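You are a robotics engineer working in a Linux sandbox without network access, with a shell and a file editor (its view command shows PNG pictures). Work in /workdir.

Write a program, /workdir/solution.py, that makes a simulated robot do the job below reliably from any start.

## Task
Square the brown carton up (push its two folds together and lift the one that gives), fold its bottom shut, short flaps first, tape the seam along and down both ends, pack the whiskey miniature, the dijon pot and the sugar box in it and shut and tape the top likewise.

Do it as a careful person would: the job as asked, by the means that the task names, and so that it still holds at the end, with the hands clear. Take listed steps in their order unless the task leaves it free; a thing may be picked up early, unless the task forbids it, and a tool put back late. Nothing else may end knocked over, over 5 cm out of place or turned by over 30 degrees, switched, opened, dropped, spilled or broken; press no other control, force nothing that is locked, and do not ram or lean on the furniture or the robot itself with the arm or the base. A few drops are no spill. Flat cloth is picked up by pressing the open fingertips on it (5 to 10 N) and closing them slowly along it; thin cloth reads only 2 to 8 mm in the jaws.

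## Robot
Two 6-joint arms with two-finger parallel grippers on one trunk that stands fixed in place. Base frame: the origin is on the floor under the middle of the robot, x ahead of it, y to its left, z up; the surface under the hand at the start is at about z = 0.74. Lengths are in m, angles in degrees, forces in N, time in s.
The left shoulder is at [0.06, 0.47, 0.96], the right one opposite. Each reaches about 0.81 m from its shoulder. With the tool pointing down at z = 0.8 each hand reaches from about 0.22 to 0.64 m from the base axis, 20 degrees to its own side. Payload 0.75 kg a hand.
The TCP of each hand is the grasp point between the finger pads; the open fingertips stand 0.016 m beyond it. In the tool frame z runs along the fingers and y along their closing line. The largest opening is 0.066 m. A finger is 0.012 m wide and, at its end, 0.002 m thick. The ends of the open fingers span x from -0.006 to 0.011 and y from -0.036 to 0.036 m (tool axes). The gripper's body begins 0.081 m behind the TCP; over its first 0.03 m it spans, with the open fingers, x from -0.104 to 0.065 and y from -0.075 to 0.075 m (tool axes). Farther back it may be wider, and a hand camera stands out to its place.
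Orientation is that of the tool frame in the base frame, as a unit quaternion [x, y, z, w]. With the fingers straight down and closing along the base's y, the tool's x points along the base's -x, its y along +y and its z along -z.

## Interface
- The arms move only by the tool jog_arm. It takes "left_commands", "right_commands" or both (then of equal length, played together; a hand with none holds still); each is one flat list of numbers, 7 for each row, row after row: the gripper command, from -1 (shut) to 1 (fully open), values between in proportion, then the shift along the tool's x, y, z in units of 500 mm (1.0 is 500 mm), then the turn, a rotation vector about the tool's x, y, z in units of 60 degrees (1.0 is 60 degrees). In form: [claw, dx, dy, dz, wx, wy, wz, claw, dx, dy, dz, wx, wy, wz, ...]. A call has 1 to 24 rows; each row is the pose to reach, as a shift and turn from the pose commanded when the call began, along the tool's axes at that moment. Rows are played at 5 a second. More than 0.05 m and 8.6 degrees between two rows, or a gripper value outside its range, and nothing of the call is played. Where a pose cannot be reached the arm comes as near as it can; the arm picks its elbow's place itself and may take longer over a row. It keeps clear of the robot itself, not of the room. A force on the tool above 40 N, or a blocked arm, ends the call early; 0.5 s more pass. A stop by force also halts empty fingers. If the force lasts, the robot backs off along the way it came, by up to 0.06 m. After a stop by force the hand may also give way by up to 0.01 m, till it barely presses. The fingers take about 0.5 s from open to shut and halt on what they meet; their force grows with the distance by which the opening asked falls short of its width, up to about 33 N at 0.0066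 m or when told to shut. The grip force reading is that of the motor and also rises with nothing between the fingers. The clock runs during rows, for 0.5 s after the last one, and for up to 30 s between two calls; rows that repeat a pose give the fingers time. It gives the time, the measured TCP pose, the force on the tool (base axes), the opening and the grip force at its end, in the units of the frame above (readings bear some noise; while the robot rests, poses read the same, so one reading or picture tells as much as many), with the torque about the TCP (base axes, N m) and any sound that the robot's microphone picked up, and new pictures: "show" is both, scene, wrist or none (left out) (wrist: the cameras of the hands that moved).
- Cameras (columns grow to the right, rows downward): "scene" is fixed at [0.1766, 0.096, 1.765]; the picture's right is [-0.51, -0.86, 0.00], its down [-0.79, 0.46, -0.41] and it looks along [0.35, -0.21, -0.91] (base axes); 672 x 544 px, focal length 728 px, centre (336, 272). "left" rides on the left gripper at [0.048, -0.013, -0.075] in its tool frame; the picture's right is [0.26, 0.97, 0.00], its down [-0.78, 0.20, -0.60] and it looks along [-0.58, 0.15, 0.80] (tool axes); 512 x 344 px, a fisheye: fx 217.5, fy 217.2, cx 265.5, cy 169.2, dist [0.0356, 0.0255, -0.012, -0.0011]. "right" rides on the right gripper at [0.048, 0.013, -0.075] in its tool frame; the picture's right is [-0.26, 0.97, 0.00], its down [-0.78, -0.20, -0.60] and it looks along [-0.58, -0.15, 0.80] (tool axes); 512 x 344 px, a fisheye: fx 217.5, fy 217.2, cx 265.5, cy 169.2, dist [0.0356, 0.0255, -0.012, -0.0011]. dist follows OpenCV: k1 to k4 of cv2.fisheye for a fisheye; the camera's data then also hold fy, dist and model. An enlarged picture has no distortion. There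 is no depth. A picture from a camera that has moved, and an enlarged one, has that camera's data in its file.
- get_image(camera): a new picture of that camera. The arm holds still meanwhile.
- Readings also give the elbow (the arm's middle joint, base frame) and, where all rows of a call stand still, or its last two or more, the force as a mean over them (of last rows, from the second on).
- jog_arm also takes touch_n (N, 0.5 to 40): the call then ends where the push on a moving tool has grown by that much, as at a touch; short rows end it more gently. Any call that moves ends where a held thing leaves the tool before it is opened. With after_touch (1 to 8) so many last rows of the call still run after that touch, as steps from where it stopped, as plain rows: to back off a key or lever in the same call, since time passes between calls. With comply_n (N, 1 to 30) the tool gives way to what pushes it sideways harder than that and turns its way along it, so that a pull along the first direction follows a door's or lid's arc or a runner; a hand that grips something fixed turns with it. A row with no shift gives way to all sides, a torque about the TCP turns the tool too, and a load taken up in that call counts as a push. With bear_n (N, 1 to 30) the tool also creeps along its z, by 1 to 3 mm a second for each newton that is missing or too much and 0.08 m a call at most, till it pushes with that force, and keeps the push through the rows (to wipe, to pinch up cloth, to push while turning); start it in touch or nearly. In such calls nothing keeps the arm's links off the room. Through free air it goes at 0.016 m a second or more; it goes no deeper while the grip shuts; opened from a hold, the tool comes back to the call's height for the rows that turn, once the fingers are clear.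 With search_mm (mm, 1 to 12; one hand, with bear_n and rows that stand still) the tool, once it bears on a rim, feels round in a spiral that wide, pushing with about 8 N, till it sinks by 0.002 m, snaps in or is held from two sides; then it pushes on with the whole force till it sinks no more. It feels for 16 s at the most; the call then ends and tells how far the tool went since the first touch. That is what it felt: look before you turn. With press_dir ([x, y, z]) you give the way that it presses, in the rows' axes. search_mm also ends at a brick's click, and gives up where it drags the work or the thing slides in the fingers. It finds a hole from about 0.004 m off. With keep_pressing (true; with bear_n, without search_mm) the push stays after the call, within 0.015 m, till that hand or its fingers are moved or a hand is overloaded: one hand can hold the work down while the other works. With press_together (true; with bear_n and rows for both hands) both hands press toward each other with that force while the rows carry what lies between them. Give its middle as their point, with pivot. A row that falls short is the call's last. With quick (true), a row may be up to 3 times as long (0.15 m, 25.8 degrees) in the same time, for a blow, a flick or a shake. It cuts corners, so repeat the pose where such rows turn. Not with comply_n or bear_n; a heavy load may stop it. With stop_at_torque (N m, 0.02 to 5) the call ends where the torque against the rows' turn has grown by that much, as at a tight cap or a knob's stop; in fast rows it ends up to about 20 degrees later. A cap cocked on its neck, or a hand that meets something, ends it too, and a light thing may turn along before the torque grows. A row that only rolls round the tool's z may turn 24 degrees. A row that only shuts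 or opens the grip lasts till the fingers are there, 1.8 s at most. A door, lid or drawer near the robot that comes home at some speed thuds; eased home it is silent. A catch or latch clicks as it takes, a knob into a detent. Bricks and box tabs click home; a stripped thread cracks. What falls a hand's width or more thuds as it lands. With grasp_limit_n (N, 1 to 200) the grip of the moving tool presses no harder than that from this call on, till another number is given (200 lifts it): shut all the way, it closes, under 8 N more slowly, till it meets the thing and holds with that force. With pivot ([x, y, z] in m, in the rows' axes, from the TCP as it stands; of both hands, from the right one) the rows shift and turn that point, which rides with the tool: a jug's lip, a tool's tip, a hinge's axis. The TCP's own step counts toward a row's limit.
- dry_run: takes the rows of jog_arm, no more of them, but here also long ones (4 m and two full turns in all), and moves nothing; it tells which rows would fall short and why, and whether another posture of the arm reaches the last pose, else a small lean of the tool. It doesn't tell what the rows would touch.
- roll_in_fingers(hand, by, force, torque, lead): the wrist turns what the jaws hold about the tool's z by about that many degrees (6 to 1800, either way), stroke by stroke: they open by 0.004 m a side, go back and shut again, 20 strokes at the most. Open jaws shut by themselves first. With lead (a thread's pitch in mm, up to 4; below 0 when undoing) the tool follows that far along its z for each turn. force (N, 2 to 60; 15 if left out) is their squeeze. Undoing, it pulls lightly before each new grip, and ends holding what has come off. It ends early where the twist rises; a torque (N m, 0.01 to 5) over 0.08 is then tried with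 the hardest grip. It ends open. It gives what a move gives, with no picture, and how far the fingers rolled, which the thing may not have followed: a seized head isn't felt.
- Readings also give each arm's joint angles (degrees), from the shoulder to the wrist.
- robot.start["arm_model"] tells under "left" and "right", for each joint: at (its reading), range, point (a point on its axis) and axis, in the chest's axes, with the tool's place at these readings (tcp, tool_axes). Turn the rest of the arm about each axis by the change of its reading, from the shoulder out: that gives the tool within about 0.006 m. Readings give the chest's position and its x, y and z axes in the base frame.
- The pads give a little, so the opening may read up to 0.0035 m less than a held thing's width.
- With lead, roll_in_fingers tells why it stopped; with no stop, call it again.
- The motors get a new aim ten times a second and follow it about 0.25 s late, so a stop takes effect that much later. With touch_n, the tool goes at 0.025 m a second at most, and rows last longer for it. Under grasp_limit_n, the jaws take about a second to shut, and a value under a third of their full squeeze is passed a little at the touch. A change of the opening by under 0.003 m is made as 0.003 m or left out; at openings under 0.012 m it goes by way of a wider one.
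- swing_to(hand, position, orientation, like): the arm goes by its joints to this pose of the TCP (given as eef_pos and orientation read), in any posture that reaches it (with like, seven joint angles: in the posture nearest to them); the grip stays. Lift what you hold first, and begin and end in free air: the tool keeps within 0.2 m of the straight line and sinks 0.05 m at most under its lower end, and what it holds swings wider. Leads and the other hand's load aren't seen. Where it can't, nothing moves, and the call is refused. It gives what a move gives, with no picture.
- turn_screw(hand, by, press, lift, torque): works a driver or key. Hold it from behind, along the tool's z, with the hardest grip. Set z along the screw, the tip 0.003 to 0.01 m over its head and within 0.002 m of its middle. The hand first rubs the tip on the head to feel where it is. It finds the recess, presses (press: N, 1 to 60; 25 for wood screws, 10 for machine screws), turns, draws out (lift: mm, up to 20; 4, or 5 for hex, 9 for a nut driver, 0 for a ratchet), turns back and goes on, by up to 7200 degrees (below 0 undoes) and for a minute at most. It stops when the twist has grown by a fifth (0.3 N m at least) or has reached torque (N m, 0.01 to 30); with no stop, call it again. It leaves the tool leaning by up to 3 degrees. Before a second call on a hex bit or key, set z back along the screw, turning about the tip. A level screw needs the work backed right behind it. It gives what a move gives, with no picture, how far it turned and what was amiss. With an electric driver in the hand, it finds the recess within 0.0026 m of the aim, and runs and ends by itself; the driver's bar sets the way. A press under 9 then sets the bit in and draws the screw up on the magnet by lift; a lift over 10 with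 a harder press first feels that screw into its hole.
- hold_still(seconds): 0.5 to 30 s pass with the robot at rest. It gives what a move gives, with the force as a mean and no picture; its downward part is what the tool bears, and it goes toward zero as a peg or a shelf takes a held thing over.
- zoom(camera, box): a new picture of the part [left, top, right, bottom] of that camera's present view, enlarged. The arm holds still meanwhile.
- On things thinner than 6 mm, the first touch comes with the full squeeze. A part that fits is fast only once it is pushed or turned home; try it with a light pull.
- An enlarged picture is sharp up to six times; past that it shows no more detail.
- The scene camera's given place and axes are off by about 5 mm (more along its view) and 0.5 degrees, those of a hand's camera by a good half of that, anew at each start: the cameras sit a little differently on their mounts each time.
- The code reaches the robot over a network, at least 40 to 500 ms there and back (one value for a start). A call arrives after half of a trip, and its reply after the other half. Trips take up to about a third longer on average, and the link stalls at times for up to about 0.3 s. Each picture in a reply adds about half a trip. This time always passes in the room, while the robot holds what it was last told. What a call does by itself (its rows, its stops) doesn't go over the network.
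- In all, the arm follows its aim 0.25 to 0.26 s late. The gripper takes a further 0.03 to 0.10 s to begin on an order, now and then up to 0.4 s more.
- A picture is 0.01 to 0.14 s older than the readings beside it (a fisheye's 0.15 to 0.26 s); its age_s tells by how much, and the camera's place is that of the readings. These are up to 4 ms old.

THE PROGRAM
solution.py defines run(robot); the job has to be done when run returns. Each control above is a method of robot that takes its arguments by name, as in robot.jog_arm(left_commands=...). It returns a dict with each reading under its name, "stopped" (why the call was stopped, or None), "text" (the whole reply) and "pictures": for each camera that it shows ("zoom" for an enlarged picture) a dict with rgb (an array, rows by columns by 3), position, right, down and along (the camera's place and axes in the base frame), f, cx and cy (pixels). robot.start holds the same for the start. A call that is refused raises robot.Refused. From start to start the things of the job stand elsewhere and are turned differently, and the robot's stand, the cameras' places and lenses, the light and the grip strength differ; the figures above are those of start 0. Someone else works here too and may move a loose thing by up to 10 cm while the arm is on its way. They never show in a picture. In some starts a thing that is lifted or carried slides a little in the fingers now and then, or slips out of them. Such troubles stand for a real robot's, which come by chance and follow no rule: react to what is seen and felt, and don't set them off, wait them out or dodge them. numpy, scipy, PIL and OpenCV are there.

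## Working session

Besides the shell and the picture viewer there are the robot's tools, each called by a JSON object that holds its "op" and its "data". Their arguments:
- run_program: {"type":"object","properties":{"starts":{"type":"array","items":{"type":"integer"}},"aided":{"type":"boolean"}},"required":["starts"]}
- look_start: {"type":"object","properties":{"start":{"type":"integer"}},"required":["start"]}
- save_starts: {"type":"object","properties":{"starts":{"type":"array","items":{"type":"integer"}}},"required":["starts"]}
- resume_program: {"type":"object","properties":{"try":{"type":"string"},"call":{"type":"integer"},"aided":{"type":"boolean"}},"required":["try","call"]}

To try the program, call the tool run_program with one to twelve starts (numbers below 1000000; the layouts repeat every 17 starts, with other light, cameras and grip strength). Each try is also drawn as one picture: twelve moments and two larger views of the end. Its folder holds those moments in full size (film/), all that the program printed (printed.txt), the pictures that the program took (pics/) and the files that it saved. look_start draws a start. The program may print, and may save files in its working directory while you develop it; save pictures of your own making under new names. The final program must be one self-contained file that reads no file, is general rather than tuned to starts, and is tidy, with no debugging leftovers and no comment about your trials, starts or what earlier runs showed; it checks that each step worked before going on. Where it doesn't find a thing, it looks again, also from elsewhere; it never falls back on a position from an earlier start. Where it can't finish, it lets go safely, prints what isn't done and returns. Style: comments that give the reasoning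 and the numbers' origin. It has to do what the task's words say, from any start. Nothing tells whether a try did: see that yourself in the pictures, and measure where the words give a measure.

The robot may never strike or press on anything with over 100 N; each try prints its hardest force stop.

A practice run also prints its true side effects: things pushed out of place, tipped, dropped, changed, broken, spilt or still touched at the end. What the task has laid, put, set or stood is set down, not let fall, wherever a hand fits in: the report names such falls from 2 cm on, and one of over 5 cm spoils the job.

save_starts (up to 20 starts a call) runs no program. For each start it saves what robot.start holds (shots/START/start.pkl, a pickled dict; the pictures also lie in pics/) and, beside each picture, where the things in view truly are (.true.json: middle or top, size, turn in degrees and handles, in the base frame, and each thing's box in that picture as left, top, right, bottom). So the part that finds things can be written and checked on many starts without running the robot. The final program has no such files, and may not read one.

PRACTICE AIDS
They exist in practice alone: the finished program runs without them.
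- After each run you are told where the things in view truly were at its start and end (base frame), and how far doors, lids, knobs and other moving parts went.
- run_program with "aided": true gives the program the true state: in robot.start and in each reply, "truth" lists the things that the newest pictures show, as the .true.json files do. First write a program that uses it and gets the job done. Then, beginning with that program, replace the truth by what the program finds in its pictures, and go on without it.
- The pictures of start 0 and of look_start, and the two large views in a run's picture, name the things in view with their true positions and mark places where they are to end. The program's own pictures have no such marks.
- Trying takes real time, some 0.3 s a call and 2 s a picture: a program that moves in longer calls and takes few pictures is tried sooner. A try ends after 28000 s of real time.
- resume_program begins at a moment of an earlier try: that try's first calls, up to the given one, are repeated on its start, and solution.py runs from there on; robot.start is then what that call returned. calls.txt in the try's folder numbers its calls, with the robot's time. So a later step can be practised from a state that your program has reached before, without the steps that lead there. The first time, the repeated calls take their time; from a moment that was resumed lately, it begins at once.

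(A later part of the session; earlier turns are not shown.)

```bash
cd /workdir && cat src/e_find.py src/f_sight.py
```

```text
# ---------------------------------------------------------------------------
# Finding things in a picture
# ---------------------------------------------------------------------------

def colours(pic):
    """Masks by colour. The measures are log(red/green) and log(green/blue), which shade leaves alone."""
    log = np.log(cv2.blur(pic['rgb'], (3, 3)).astype(np.float32) + 8)
    u, v, bright = log[..., 0] - log[..., 1], log[..., 1] - log[..., 2], log[..., 1]
    grey = (np.abs(u) < 0.22) & (np.abs(v) < 0.22) & (bright > 4.3)
    # Each camera has its own cast; what is nearly grey shows it.
    if grey.mean() > 0.02:
        u, v = u - np.median(u[grey]), v - np.median(v[grey])
    lit = log.max(2) > 3.7
    return {'grey': (np.abs(u) < 0.09) & (np.abs(v) < 0.12) & (bright > 4.3),
            'brown': (u > 0.03) & (u < 0.6) & (v > 0.12) & lit,  # card, tape and, alas, wood
            'red': (u > 0.5) & (u - v > 0.25) & lit,
            'green': (u < -0.04) & (v > 0.17) & lit,
            'amber': (v > 0.85) & (u > 0.25) & lit}


def find_rectangle(pic, height, half, inside, outside, turns):
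    """The level rectangle whose rim best parts two colours, and the share of the rim that does."""
    cell, band = 0.005, 0.025
    x, y = np.mgrid[0:1:cell, -1:0.8:cell]
    pixels = project(pic, np.dstack([x, y, np.full_like(x, height)])).astype(np.float32)
    masks = colours(pic)
    top_view = cv2.remap(masks[inside].astype(np.float32) - masks[outside], pixels, None, cv2.INTER_LINEAR)
    n = int((np.hypot(*half) + band) / cell) + 1
    dx, dy = np.mgrid[-n:n + 1, -n:n + 1] * cell
    best = (-1.0, None)
    for turn in turns:
        beyond = np.maximum(np.abs(dx * cos(turn) + dy * sin(turn)) - half[0],
                            np.abs(dy * cos(turn) - dx * sin(turn)) - half[1])
        rim = (-np.sign(beyond) * (np.abs(beyond) < band)).astype(np.float32)
        score = cv2.filter2D(top_view, -1, rim / np.abs(rim).sum(), borderType=cv2.BORDER_CONSTANT)
        k = score.argmax()
        best = max(best, (score.flat[k], pose([x.flat[k], y.flat[k], height], rot(Z, turn))), key=lambda b: b[0])
    return best[1], best[0]


def blobs(pic, colour, height, least):
    """Patches of a colour, largest first, as (pixel, area in m2 if it lay at that height)."""
    mask = cv2.morphologyEx(colours(pic)[colour].astype(np.uint8), cv2.MORPH_CLOSE, np.ones((5, 5), np.uint8))
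    _, _, stats, middles = cv2.connectedComponentsWithStats(mask)
    found = []
    for pixel, count in zip(middles[1:], stats[1:, cv2.CC_STAT_AREA]):
        area = count * (norm(on_plane(pic, pixel, height) - pic['position']) / pic['f'])**2
        if count > 12 and area > least:
            found.append((pixel, area))
    return sorted(found, key=lambda f: -f[1])


def fit_solid(pic, edges, parts, T, spread, tries=1):
    """Refine a thing's pose; spread is for shifts along and turns about the base's axes."""
    def placed(x):
        return twist(x, T[:3, 3]) @ T

    def model(x, hide):
        return (pic, *solid_wire(placed(x), parts, pic['position'], hide))

    blur = max(3.0, 0.7 * spread[0] * pic['f'] / norm(T[:3, 3] - pic['position']))
    x, quality = fit(edges, model, np.zeros(6), spread, blur, tries)
    return placed(x), quality


def past_rim(board, p):
    """How far a place lies outside the board; below zero on it."""
    return (np.abs(put(inv(board), p))[:2] - BOARD_HALF).max()


def fit_good(pic, edges, good, pixel, board):
    """The pose, standing or lying, that best explains a patch of a good's colour, and how well."""
    sizes = np.array(good.size)
    square = sizes[0] != sizes[1]
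    rests = [rot(Z, a) for a in (range(0, 180, 30) if square else [0])]
    rests += [rot(Z, a) @ rot(X, 90) for a in range(0, 180 if square else 360, 30)]
    rests += [rot(Z, a) @ rot(Y, 90) for a in (range(0, 180, 30) if square else [])]
    mask = colours(pic)[good.colour]
    best = (-1.0, None, 0.0)
    for R in rests:
        standing, half = R[2, 2] > 0.9, np.abs(R[2]) @ sizes / 2
        mark = good.mark * R[:, 2] + (0.6 * half * Z if square else 0)
        past = past_rim(board, on_plane(pic, pixel, BOARD + half + mark[2]) - mark)
        floor = np.interp(past, [-0.008, 0.012], [BOARD, TABLE])
        start = pose(on_plane(pic, pixel, floor + half + mark[2]) - mark, R)
        lean = 8 if -0.005 < past < 0.035 else 0.5  # it may lean on the board's rim
        T, quality = fit_solid(pic, edges, good.parts, start,
                               [0.009, 0.009, 0.003, lean, lean, 0 if standing and not square else 15])
        # The outline has to enclose the colour; and things mostly stand.
        outline = project(pic, solid_wire(T, good.parts, pic['position'], False)[0])
        inner = cv2.fillConvexPoly(np.zeros(mask.shape, np.uint8), cv2.convexHull(outline.astype(np.int32)), 1)
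        around = cv2.dilate(inner, np.ones((21, 21), np.uint8))
        quality *= (mask & (inner > 0)).sum() / max(1, (mask & (around > 0)).sum())
        best = max(best, (quality + 0.05 * standing, T, quality), key=lambda b: b[0])
    return best[1], best[2]


def find_gun(pic):
    """The lying tape gun by its red hub and red handle: its pose and the match, or None."""
    height = BOARD + GUN_HALF_WIDTH
    reds = blobs(pic, 'red', height + 0.02, 0.0008)[:4]
    edges, best = Edges(pic), None
    for hub, area in reds:
        for handle, _ in reds:
            a, b = on_plane(pic, hub, height + 0.025), on_plane(pic, handle, height + 0.008)
            if 0.003 < area < 0.007 and 0.08 < norm(a - b) < 0.16:
                R = rot(Z, heading(a - b) - heading(HUB - HANDLE))
                start = pose([*(a - R @ HUB)[:2], height], R)
                found = fit_solid(pic, edges, GUN, start, [0.007, 0.007, 0.002, 0.5, 0.5, 4], tries=2)
                best = found if best is None or found[1] > best[1] else best
    return best


class Sight:
    """Where the carton is, and how far off the cameras and the arms' readings are.

    The readings of the joints are off by constant angles and each camera sits a
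    little askew. Every picture of the carton tells something about all of
    these, so they are estimated together in one Kalman filter.
    """

    SLOTS = {'scene': 6, 'left': 12, 'right': 24}  # after the carton's six; a hand has mount, then joints
    # The outline of the open fingertips, as the left camera sees it on the plane of their ends (tool x, y).
    FINGERS = [[(0.001, -0.0545), (0.007, -0.0383), (0.007, -0.0336), (-0.0025, -0.0335), (-0.02, -0.0397)],
               [(0.003, 0.0545), (0.0073, 0.0368), (0.007, 0.033), (-0.0025, 0.0333), (-0.02, 0.045)]]

    def __init__(self, rig):
        self.rig = rig
        self.arms = {arm.name: arm for arm in rig.arms}
        self.mount = {camera: np.eye(4) for camera in self.SLOTS}
        self.eye = np.array(rig.robot.start['pictures']['scene']['position'])
        self.carton = np.eye(4)
        # The spreads follow the robot's description, with room for its worse cases.
        hand = [0.003] * 3 + [0.35] * 3 + [1.2, 0.7, 0.8, 3.5, 2.5, 2.5]
        self.cov = np.diag(np.square([0] * 6 + [0.007] * 3 + [0.6] * 3 + hand + hand))

    def expect(self, T, shift_by, turn_by):
        """The carton has been moved to about T, give or take these along and about the base's axes."""
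        self.carton = T
        self.cov[:6], self.cov[:, :6] = 0, 0
        self.cov[:6, :6] = np.diag(np.square([*shift_by, *turn_by]))

    def picture(self, camera, box=None):
        """A new picture, with the camera put where it truly is."""
        if box is None:
            pic = self.rig.call('get_image', camera=camera)['pictures'][camera]
        else:
            pic = self.rig.call('zoom', camera=camera, box=[float(v) for v in box])['pictures']['zoom']
        pic = {**pic, **{key: np.array(pic[key]) for key in ('position', 'right', 'down', 'along')}}
        arm = self.arms.get(camera)
        return self.corrected({'camera': camera, 'raw': pic, **({'q': arm.q, 'reading': arm.reading} if arm else {})})

    def corrected(self, pic):
        T, arm = self.mount[pic['camera']], self.arms.get(pic['camera'])
        if arm:
            pic = {**pic, 'chain': arm.chain(pic['q'] + arm.offset)}
            T = pic['chain'][0] @ T @ inv(pic['reading'])
        return {**pic, **moved(pic['raw'], T)}

    def effects(self, pic):
        """How each unknown shifts and turns the carton as this picture shows it."""
        tool, *joints = pic.get('chain', (np.eye(4), [], []))
        axes = tool[:3, :3].T
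        hinges = [(axis, pic['position']) for axis in axes] + list(zip(*joints))
        columns = [[*axis, 0, 0, 0] for axis in axes]
        columns += [[*np.radians(np.cross(axis, self.carton[:3, 3] - point)), *axis] for axis, point in hinges]
        H = np.eye(6, len(self.cov))
        first = self.SLOTS[pic['camera']]
        H[:, first:first + len(columns)] = -np.transpose(columns)
        return H

    def learn_mount(self, pic):
        """The open fingertips are in every picture of a hand's camera and show how it sits."""
        arm, first = self.arms[pic['camera']], self.SLOTS[pic['camera']]
        lines = [(np.array([*a, FINGERTIP]), np.array([*b, FINGERTIP]))
                 for outline in np.multiply(self.FINGERS, [1, arm.out[1]]) for a, b in zip(outline, outline[1:])]
        along = [(a + t * (b - a), unit(b - a)) for a, b in lines for t in np.linspace(0.15, 0.85, 8)]
        points, tangents = np.transpose(along, (1, 0, 2))
        pic = self.corrected(pic)
        in_tool = moved(pic, inv(pic['chain'][0]))

        def model(x, _):
            return moved(in_tool, twist(x, CAMERA)), points, tangents, np.ones(len(points), bool)

        edges, spread = Edges(pic), np.array([0.003] * 3 + [0.05] * 3)
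        x, quality = fit(edges, model, np.zeros(6), spread, 10)
        if quality > 0.7:
            # A turn of the camera looks like a shift at the fingertips; the filter sorts them out.
            H = np.zeros((3, len(self.cov)))
            H[:, first:first + 6] = np.hstack([np.eye(3), np.radians(np.cross(np.eye(3), FINGERTIP * Z - CAMERA)).T])
            noise = doubt(edges, model, x, spread)[:3, :3] + 0.0005**2 * np.eye(3)
            self.absorb(lambda: (x[:3], H), noise, rounds=1)

    def learn(self, pic, plates, shape=(), spread=(), least=0.45):
        """Fit the carton in a picture and take in the result.

        plates(shape) gives its panels; the shape is fitted along, within its
        spread. False if the picture does not show the carton as expected.
        """
        pic = self.corrected(pic)
        if pic['camera'] in self.arms:
            # The offsets change a little with the posture, so older pictures count for less.
            joints = self.SLOTS[pic['camera']] + 6 + np.arange(6)
            self.cov[joints, joints] += 0.06**2
        H = self.effects(pic)
        floor = np.diag(np.square([0.001] * 3 + [0.3] * 3))  # what is left after a full calibration
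        expected = H @ self.cov @ H.T + floor
        root = np.linalg.cholesky(expected)

        def shown(x):
            return twist(root @ x[:6], self.carton[:3, 3]) @ self.carton

        def model(x, hide):
            return (pic, *carton_wire(shown(x), plates(x[6:]), pic['position'] if hide else None))

        edges = Edges(pic, colours(pic)['brown'])
        spread = np.array([1.2] * 6 + list(spread))
        scale = pic['f'] / norm(self.carton[:3, 3] - pic['position'])
        blur = np.clip(1.2 * scale * np.sqrt(np.trace(expected[:3, :3])), 6, 30)
        x, self.quality = fit(edges, model, [0] * 6 + list(shape), spread, blur, tries=4 if blur > 20 else 2)
        cov = doubt(edges, model, x, spread)
        seen, noise = root @ x[:6], root @ cov[:6, :6] @ root.T + floor
        # 35 is far out for the chi-square of six numbers.
        if self.quality < least or seen @ np.linalg.solve(expected + noise, seen) > 35:
            return False
        from_camera = inv(camera_pose(pic)) @ shown(x)

        def measure():
            now = self.corrected(pic)
            T = camera_pose(now) @ from_camera
            misfit = [*(T[:3, 3] - self.carton[:3, 3]), *rotvec(T[:3, :3] @ self.carton[:3, :3].T)]
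            return np.array(misfit), self.effects(now)

        self.absorb(measure, noise)
        return True

    def agreement(self, views, T, plates):
        """How much of such a carton's outline lies on edges, less how much does not; views are (picture, edges)."""
        total = 0.0
        for pic, edges in views:
            pixels, tangents, _ = wire(edges, lambda *_: (pic, *carton_wire(T, plates, pic['position'])), None)
            total += (edges.support(pixels, tangents, 2.5) - 0.45).sum()
        return total

    def search(self, pic, plates):
        """Look for the carton within 0.12 m of where it should be, at any slant."""
        edges, best = Edges(pic, colours(pic)['brown']), (-1.0, self.carton)
        steps = np.mgrid[-0.12:0.121:0.004, -0.12:0.121:0.004, :1].reshape(3, -1).T
        for turn in range(-44, 45, 4):
            T = about(self.carton, self.carton[:3, 3], Z, turn)
            points, tangents, seen = carton_wire(T, plates, pic['position'])
            points, tangents = points[seen][::2], tangents[seen][::2]
            score = edges.support(project(pic, points + steps[:, None]),
                                  project(pic, points + 0.001 * tangents) - project(pic, points), 2.5).mean(1)
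            best = max(best, (score.max(), shift(T, steps[score.argmax()])), key=lambda b: b[0])
        return best[1]

    def absorb(self, measure, noise, rounds=3):
        """A Kalman update; it is repeated since a wrist can be off by more than a linear step."""
        total = np.zeros(len(self.cov))
        for _ in range(rounds):
            misfit, H = measure()
            gain = self.cov @ H.T @ np.linalg.inv(H @ self.cov @ H.T + noise)
            step = gain @ (misfit + H @ total) - total
            self.amend(step)
            total += step
        self.cov -= gain @ H @ self.cov
        self.cov = (self.cov + self.cov.T) / 2

    def amend(self, d):
        self.carton = twist(d[:6], self.carton[:3, 3]) @ self.carton
        for camera, i in self.SLOTS.items():
            arm = self.arms.get(camera)
            middle = CAMERA if arm else self.eye
            self.mount[camera] = twist(d[i:i + 6], middle) @ self.mount[camera]
            if arm:
                # The arm stays where it is; only its goal is now known better.
                arm.offset = arm.offset + d[i + 6:i + 12]
                arm.goal_q = arm.goal_q + d[i + 6:i + 12]
                arm.goal = arm.chain(arm.goal_q)[0]
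```

```bash
cd /workdir && cat src/g_bench.py src/h_goods.py src/i_erect.py src/z_job.py
```

```text
# ---------------------------------------------------------------------------
# The bench: what lies where, and looking after it
# ---------------------------------------------------------------------------

class Bench:
    """The robot with its picture of the board and the carton."""

    # Out of the scene camera's way. The left hand stays in front of its shoulder: a wall is beyond.
    REST = {'left': pose([0.28, 0.45, 1.1], DOWN), 'right': pose([0.25, -0.72, 1.1], rot(Z, -30) @ DOWN)}

    def __init__(self, robot):
        self.rig = Rig(robot)
        self.left, self.right = self.arms = self.rig.arms
        self.sight = Sight(self.rig)
        self.board = None
        self.flat = True
        self.skew = 0.0
        self.upper, self.lower = dict.fromkeys(SIDE_OF, 0.0), 0.0  # the flaps' angles

    @property
    def carton(self):
        """The carton's pose; the small tilt that it has, or seems to have, is left out."""
        T = self.sight.carton
        return pose(T[:3, 3], rot(Z, heading(T[:3, 0])) @ (np.eye(3) if T[2, 2] > 0.7 else rot(X, 90)))

    def plates(self, shape=None):
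        if self.flat:
            return flat_panels()
        skew, *upper = [self.skew, *self.upper.values()] if shape is None else shape
        return panels(skew, upper, [self.lower] * 4)

    def place(self, y, z):
        """The place to work at: in easy reach, on the board, and with room for the gun before the leaflet."""
        bx, by = self.board[:2, 3]
        return np.array([np.clip(0.41, bx - 0.075, bx + 0.02), min(y, by + BOARD_HALF[1] - 0.095), z])

    def rest(self, *arms):
        self.rig.travel({arm: self.REST[arm.name] for arm in arms or self.arms})

    def overviews(self):
        """Pictures of the whole bench: the scene camera's, then the hands' from on high."""
        self.rest()
        yield self.sight.picture('scene')
        for arm, y in ((self.right, -0.25), (self.left, -0.1), (self.right, -0.1)):
            self.rig.travel({arm: arm.viewing(np.array([0.42, y, BOARD]), 0.42 * Z + 0.08 * arm.out)})
            yield self.sight.picture(arm.name)
            self.rest(arm)

    def find_flat(self):
        """Find the board and the flat carton on it afresh."""
        for pic in self.overviews():
            board, on_rim = find_rectangle(pic, BOARD, BOARD_HALF, 'grey', 'brown', range(-6, 7, 2))
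            flat, on_edge = find_rectangle(pic, BOARD + 0.008, (HINGE_LONG + FLAP, FOLD), 'brown', 'grey',
                                           range(-45, 46, 3))
            self.sight.expect(shift(flat, -0.008 * Z), [0.015, 0.015, 0.0007], [0.2, 0.2, 2.5])
            if on_rim > 0.25 and on_edge > 0.35 and self.sight.learn(pic, self.plates):
                self.board = board
                return
        raise Trouble('the flat carton is not to be seen on the board')

    def calibrate(self):
        """Each hand looks at the flat carton in four postures; that tells the errors of its readings."""
        for _ in range(3):
            self.find_flat()
            before, pics = self.sight.carton, []
            for arm in self.arms:
                for side, back, up, spin in ((0.1, 0.05, 0.3, 0), (0.16, -0.03, 0.28, 60),
                                             (0.06, 0.12, 0.27, -45), (0.22, 0.1, 0.3, 20)):
                    view = arm.viewing(before[:3, 3], side * arm.out - back * X + up * Z, -spin * arm.out[1])
                    self.rig.travel({arm: view}, {arm: OPEN}, height=0.9)
                    pics.append(self.sight.picture(arm.name))
                self.rest(arm)
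            # A carton that was moved meanwhile would be taken for an error of the arm.
            self.find_flat()
            if apart(before, self.sight.carton)[0] > 0.012:
                continue
            for pic in pics[::2]:
                self.sight.learn_mount(pic)
            taken = [pic['camera'] for pic in pics if self.sight.learn(pic, self.plates)]
            if min(taken.count(arm.name) for arm in self.arms) >= 2:
                return self.find_flat()
        raise Trouble("the hands' cameras do not agree on where the carton is")

    def expect(self, T, by=0.008, turn=3.0):
        """The carton has been put at about T."""
        self.sight.expect(T, [by, by, 0.0007 if self.flat else 0.002], [0.2, 0.2, turn] if self.flat else [1, 1, turn])

    def glance(self, cameras, swing=8):
        """Take in pictures from where the cameras are; returns those that show the carton as expected."""
        shape, spread = ([], []) if self.flat else ([self.skew, *self.upper.values()], [3] + [swing] * 4)
        pics = [self.sight.picture(camera) for camera in cameras]
        return [pic for pic in pics if self.sight.learn(pic, self.plates, shape, spread)]

    def inspect(self, *arms):
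        """Look at the carton from both sides, and measure its place, its skew and its flaps."""
        arms = arms or self.arms
        for attempt in range(3):
            middle = self.carton[:3, 3] + 0.03 * Z
            self.rig.travel({arm: arm.viewing(middle, 0.16 * arm.out + (0.06 * attempt - 0.05) * X + 0.25 * Z)
                             for arm in arms}, dict.fromkeys(arms, OPEN))
            self.expect(self.sight.carton, 0.008 * (1 + attempt))
            pics = self.glance([arm.name for arm in arms] + ['scene'], swing=12)
            if sum(pic['camera'] != 'scene' for pic in pics) >= (len(arms) if attempt == 0 else 1):
                return self.measure(pics)
            pic = self.sight.picture(arms[0].name)
            if attempt == 0:
                self.rest(*arms)
                pic = self.sight.picture('scene')
            self.expect(self.sight.search(pic, self.plates()))
        raise Trouble('the carton is not to be seen as it should be')

    def measure(self, pics):
        """Try each flap through its whole swing, and the skew, against the pictures."""
        views = [(pic, Edges(pic, colours(pic)['brown'])) for pic in map(self.sight.corrected, pics)]
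        if not self.flat:
            shape = [self.skew, *self.upper.values()]
            for i, values in enumerate([self.skew + np.arange(-12, 13)] + [np.arange(-120, 131, 3)] * 4):
                # Where the pictures tell little, what was expected decides.
                shape[i] = max(values, key=lambda v: self.sight.agreement(
                    views, self.sight.carton, self.plates(shape[:i] + [v] + shape[i + 1:])) - 0.05 * abs(v - shape[i]))
            self.skew, self.upper = shape[0], dict(zip(SIDE_OF, shape[1:]))
        return [pic for pic, _ in views]


# ---------------------------------------------------------------------------
# The goods: the left hand sets them aside, and later packs them
# ---------------------------------------------------------------------------

class Goods:
    # In front of the left shoulder, beyond the hands that turn the carton, and far enough apart for the fingers.
    ASIDE = [(0.31, 0.46), (0.43, 0.46), (0.55, 0.46)]
    LOW = 0.87  # a hand above this height passes over the goods

    def __init__(self, bench):
        self.bench, self.rig, self.sight, self.arm = bench, bench.rig, bench.sight, bench.left
        self.at = {}  # where each was last seen or put

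    def spot(self, name, pic, near):
        """The good's pose in a picture, or None; patches of its colour are tried from the nearest on."""
        good, edges = GOODS[name], Edges(pic)
        patches = [pixel for pixel, _ in blobs(pic, good.colour, BOARD + 0.04, 0.00012)]
        patches.sort(key=lambda pixel: norm(on_plane(pic, pixel, BOARD + 0.04) - near))
        for pixel in patches[:3]:
            if norm(on_plane(pic, pixel, BOARD + 0.04) - near) < 0.4:
                T, quality = fit_good(pic, edges, good, pixel, self.bench.board)
                if quality > 0.5:
                    return T
        return None

    def find(self, name, height=LOW):
        """Look from right above where the good should be; failing that, all over the left of the bench."""
        places = [self.at[name][:3, 3]] if name in self.at else []
        places += [np.array([x, y, BOARD + 0.04]) for y in (0.1, 0.35, -0.1) for x in (0.33, 0.52)]
        for place in places:
            for _ in range(3):
                away = level(place - self.arm.shoulder)
                view = self.arm.viewing(place, (height - 0.64) * Z - 0.05 * away, heading(away))
                self.rig.travel({self.arm: view}, {self.arm: OPEN}, height)
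                T = self.spot(name, self.sight.picture('left'), place)
                if T is None:
                    break
                self.at[name] = T
                if norm((T[:3, 3] - place)[:2]) < 0.04:
                    return T
                place = T[:3, 3]
        raise Trouble(f'the {name} is not to be found')

    def clear(self, T, name, floor):
        """Can the open hand be at T: within reach, off the ground, the wall and the other goods?"""
        fingers = [[x, s * y, z] for s in (1, -1) for x, y, z in ((0, 0.046, -0.01), (0, 0.056, -0.035), (0, 0.066, -0.06))]
        points = put(T, np.vstack([HULL, fingers, [[0, 0, -0.1], [0, 0, -0.15], [0, 0, -0.2]]]))
        beside = [(np.hypot(*(points - P[:3, 3])[:, :2].T) < 0.042) & (points[:, 2] < P[2, 3] + 0.06)
                  for other, P in self.at.items() if other != name]
        return (points[:, 2].min() > floor + 0.003 and points[:, 1].max() < 0.6 and not np.any(beside)
                and self.arm.easy(T) and self.arm.solve(self.hover(T)) is not None)

    @staticmethod
    def hover(T):
        """Where the hand waits with its fingertips just over the good."""
        return shift(T, 0.055 * Z - 0.015 * T[:3, 2])

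    def grasps(self, name, tilts):
        """The ways to take a good, as (pose, width). The hand tilts about its closing line only."""
        good, T = GOODS[name], self.at[name]
        R, middle = T[:3, :3], T[:3, 3]
        square, standing = good.size[0] != good.size[1], R[2, 2] > 0.8
        if square:
            lines = [(s * R[:, k], good.size[k]) for k in (0, 1) for s in (1, -1) if abs(R[2, k]) < 0.5]
        elif standing:
            lines = [(R @ rot(Z, a) @ X, good.size[0]) for a in range(0, 360, 20)]
        else:
            lines = [(s * level(np.cross(R[:, 2], Z)), good.size[0]) for s in (1, -1)]
        up = R[:, 2] if standing else Z
        point = middle + good.grip * up if standing else middle + 0.004 * Z
        floor = middle[2] - np.abs(R[2]) @ good.size / 2
        found = [(pose(point, aim(-up, line) @ rot(Y, tilt)), width) for line, width in lines for tilt in tilts]
        return [(G, width) for G, width in found if self.clear(G, name, max(floor, TABLE))]

    def carry(self, name, G, width, Q, height):
        """Take a good at G and set it down at Q. False if it has moved or slipped and has to be found again."""
        arm, rig, T = self.arm, self.rig, self.at[name]
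        rig.travel({arm: self.hover(G)}, {arm: OPEN}, min(height, self.LOW))
        # A last look from close by, since someone may have moved it.
        pic = self.sight.picture('left')
        now, quality = fit_solid(pic, Edges(pic), GOODS[name].parts, T, [0.004, 0.004, 0.002, 0.5, 0.5, 0.5], tries=2)
        if quality < 0.4:
            return False
        G = shift(G, (now - T)[:3, 3] * [1, 1, 0])
        rig.reach({arm: self.hover(G)})
        if rig.feel({arm: G}, 12) and apart(arm.pose, G)[0] > 0.008:
            rig.go({arm: self.hover(G)})
            return False
        rig.grip({arm: SHUT})
        held = lambda: width - 0.008 < arm.opening < width + 0.005
        if not held():
            rig.grip({arm: OPEN})
            rig.go({arm: self.hover(G)})
            return False
        arm.holding, arm.load = name, (1.0, np.zeros(3))
        try:
            rig.travel({arm: shift(Q, 0.025 * Z)}, height=height)
            if not held():
                raise Slipped(name)
            rig.feel({arm: shift(Q, -0.015 * Z)}, 5)
        except Slipped:
            self.at[name] = pose([*arm.pose[:2, 3], BOARD + 0.04])
            return False
        finally:
            if not held():
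                arm.holding, arm.load = None, (0.0, np.zeros(3))
        arm.holding, arm.load = None, (0.0, np.zeros(3))
        rig.grip({arm: min(OPEN, arm.opening + 0.014)})
        self.at[name] = arm.pose @ inv(G) @ now
        rig.go({arm: arm.above(arm.goal, height)}, step=0.015)
        return True

    def set_aside(self):
        """Stand the goods in a row on the left, the nearest first: the carton needs the room."""
        self.bench.rest()
        pic = self.sight.picture('scene')
        for name in GOODS:
            T = self.spot(name, pic, put(self.bench.board, [0, 0.35, 0.04]))
            self.at[name] = self.find(name) if T is None else T
        order = sorted(GOODS, key=lambda name: norm(self.at[name][:3, 3] - self.arm.shoulder))
        for name, place in zip(order, self.ASIDE):
            self.stand(name, place)

    def stand(self, name, place, height=LOW):
        """Bring a good to a place on the table, upright."""
        good = GOODS[name]
        for _ in range(6):
            T = self.find(name, height)
            standing = T[2, 2] > 0.8
            if standing and norm(T[:2, 3] - place) < 0.03:
                return
            targets = [(0, pose([*place, TABLE + good.size[2] / 2], rot(Z, a))) for a in range(0, 360, 20)]
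            if not standing:
                # If it cannot be stood up from where it lies, it is first laid down the right way round.
                lying = TABLE + np.abs(T[2, :3]) @ good.size / 2
                targets += [(200 + abs(a) / 2, pose([*place, lying], rot(Z, a + 90 - heading(T[:3, 2])) @ T[:3, :3]))
                            for a in range(-60, 61, 20)]
            plans = []
            for G, width in self.grasps(name, range(-50, 51, 10)):
                for cost, target in targets:
                    Q = target @ inv(T) @ G
                    tilts = np.degrees(np.arccos(np.clip([-G[2, 2], -Q[2, 2]], -1, 1)))
                    plans.append((cost + tilts.max() + tilts.sum() / 4 + 1200 * width + 0.1 * apart(G, Q)[1]
                                  + 0.1 * apart(G, self.arm.pose)[1], G, width, Q))
            plan = next((plan for plan in sorted(plans, key=lambda p: p[0]) if self.clear(plan[3], name, TABLE)), None)
            if plan is None:
                raise Trouble(f'the hand cannot get at the {name}')
            self.carry(name, *plan[1:], height)
        raise Trouble(f'the {name} could not be stood aside')


# ---------------------------------------------------------------------------
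# Squaring the carton up and turning it
# ---------------------------------------------------------------------------

LYING = 0.0735  # height of the carton's middle over the board: on a long wall,
ON_FLAPS = HINGE_LONG + FLAP  # on the ends of its open flaps,
ON_BOTTOM = 0.054  # and on its shut bottom


def slanted(arm, tilt):
    """Tool axes that point down and in from the arm's own side, closing along y."""
    return rot(X, -arm.out[1] * tilt) @ DOWN


def touch_down(bench, arm, T, depth=0.03):
    """From the pose T down till the fingertips meet something; returns their height there."""
    bench.rig.reach({arm: T})
    if not bench.rig.feel({arm: shift(T, -depth * Z)}):
        raise Trouble(f'the {arm.name} hand felt nothing under it')
    return put(arm.pose, FINGERTIP * Z)[2]


def draw_in(bench):
    """Slide the flat carton, under a fingertip, to where both hands reach its folds."""
    rig, arm = bench.rig, bench.right
    for _ in range(4):
        bench.find_flat()
        # The long wall that lies on the board stays put in squaring; it is 0.07 m left of the middle.
        way = bench.place(min(-0.11, bench.board[1, 3] + 0.2), BOARD) - bench.carton[:3, 3]
        if norm(way[:2]) < 0.03:
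            return
        T = tip_at(put(bench.carton, [0, 0, 0.028]) + 0.03 * level(way), slanted(arm, 20))
        rig.travel({arm: shift(T, 0.03 * Z)}, {arm: SHUT}, Goods.LOW)
        touch_down(bench, arm, T)
        rig.by({arm: -0.001 * Z})
        rig.by({arm: way * [1, 1, 0]}, step=0.015)
        rig.by({arm: 0.05 * Z})
    raise Trouble('the flat carton does not slide to the middle')


def square_up(bench):
    """Push the folds together, lift the right one, which gives, and bend the creases past square."""
    for _ in range(4):
        if bench.flat:
            draw_in(bench)
            bench.inspect()
            if not open_out(bench):
                continue
        else:
            overbend(bench, 46 + (0 if bench.skew > 0 else -12))
        bench.inspect()
        if abs(bench.skew) <= 8:
            return
    raise Trouble('the carton does not stay square')


def open_out(bench):
    rig, left, right, F = bench.rig, bench.left, bench.right, bench.carton

    def at(arm, y, z, tilt=35):
        return F @ tip_at([0, y, z], slanted(arm, tilt))

    # Shut fingers, since one alone wedges itself into the fold.
    spots = {left: FOLD + 0.012, right: -FOLD - 0.015}
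    rig.travel({arm: at(arm, y, 0.05) for arm, y in spots.items()}, dict.fromkeys(spots, SHUT), Goods.LOW)
    ground = {arm: touch_down(bench, arm, at(arm, y, 0.022), 0.04) - BOARD for arm, y in spots.items()}
    rig.go({left: at(left, spots[left], ground[left] - 0.001)})
    # The right fold is 4 to 13 mm over the board. The arms are soft: 55 mm of push make about 15 N.
    z = ground[right] + 0.008
    rig.reach({right: at(right, -FOLD - 0.015, z + 0.004)})
    rig.reach({right: at(right, -FOLD - 0.005, z)})
    rig.go({right: at(right, -FOLD + 0.055, z)}, step=0.006)
    rig.by({right: 0.022 * Z}, step=0.004)

    def rising(angle):
        """The fold swings up about the short wall's lower crease; the push eases off as it goes."""
        y = -FOLD + np.interp(angle, [10, 30], [0.055, 0.04]) + 0.14 * (1 - cos(angle))
        return at(right, y, z - 0.003 + 0.14 * sin(angle), np.interp(angle, [20, 80], [35, 45]))

    def lifting(angle):
        """The left fold, swinging up about the other end of the long wall."""
        y = spots[left] - 0.2 * (1 - cos(angle))
        return at(left, y, ground[left] + 0.2 * sin(angle), np.interp(angle, [0, 20], [35, 45]))

    rig.go({right: [rising(angle) for angle in (20, 35, 50, 65, 80)]}, step=0.008)
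    # The creases spring back by 45 degrees, so the carton is folded on by that much the other way.
    angles = (10, 25, 35, 42, 46)
    rig.go({left: [lifting(a) for a in angles], right: [rising(min(88, 80 + a / 3)) for a in angles]}, step=0.008)
    rig.go({left: [lifting(a) for a in (40, 30, 20, 10)]}, step=0.008)
    rig.go({left: shift(lifting(2), 0.005 * Y), right: shift(rising(84), -0.01 * Y)}, step=0.008)
    rig.by({arm: 0.04 * arm.out + 0.02 * Z for arm in bench.arms}, step=0.008)
    bench.flat, bench.skew = False, 3.0
    bench.expect(F @ pose([0, 0.078, LYING], rot(Z, -90) @ rot(X, 90)))
    return True


def clamping(bench, middle, roll, lift, gap, yaw=0.0):
    """Both hands with their fingertips toward each other, gap off the middle, the wrists lifted a little."""
    poses = {}
    for arm in bench.arms:
        R = rot(X, arm.out[1] * lift) @ rot(Y, roll) @ aim(-arm.out, arm.out[1] * X)
        poses[arm] = pose(middle, rot(Z, yaw)) @ tip_at(gap * arm.out, R)
    return poses


def turn_between(bench, start, yaw, half, squeeze, rolls, high, end):
    """Carry the carton from start to end between two walls' middles, and roll it on the way.

    Two fingertips on one side and one on the other keep it from spinning. At
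    the board the wrists are lifted by 12 degrees, for the cameras to clear it.
    """
    rig, gap = bench.rig, half - squeeze
    first, last = rolls[0], rolls[-1]
    rig.travel(clamping(bench, start + 0.06 * Z, first, 25, half + 0.06, yaw), {bench.left: OPEN, bench.right: SHUT})
    rig.reach(clamping(bench, start, first, 12, half + 0.02, yaw))
    rig.go(clamping(bench, start, first, 12, gap, yaw), step=0.004)
    up = np.array([*end[:2], high])
    way = [clamping(bench, start + 0.03 * Z, first, 10, gap, yaw)] + [clamping(bench, up, r, 0, gap) for r in rolls]
    lift = 12 if end[2] < 0.85 else 0
    way.append(clamping(bench, end + 0.012 * Z, last, lift, gap))
    rig.go({arm: [poses[arm] for poses in way] for arm in bench.arms}, step=0.012)
    rig.go(clamping(bench, end - 0.002 * Z, last, lift, gap), step=0.004)
    rig.go(clamping(bench, end, last, lift, half + 0.045), step=0.008)


def stand_on_flaps(bench):
    """Stand the carton on its top flaps, bottom up."""
    B, end = bench.carton, bench.place(-0.04, BOARD + ON_FLAPS)
    turn_between(bench, B[:3, 3], heading(B[:3, 0]) + 90, LONG + CARD / 2, 0.008, (0, 30, 60, 90), end[2] + 0.05, end)
    bench.expect(pose(end, rot(Z, -90)))
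    bench.inspect()


class Job:
    def __init__(self, robot):
        self.bench = Bench(robot)
        self.goods = Goods(self.bench)

    def steps(self):
        bench = self.bench
        return [('finding the carton', bench.calibrate),
                ('setting the goods aside', self.goods.set_aside),
                ('squaring the carton up', lambda: square_up(bench)),
                ('standing it bottom up', lambda: stand_on_flaps(bench))]
```

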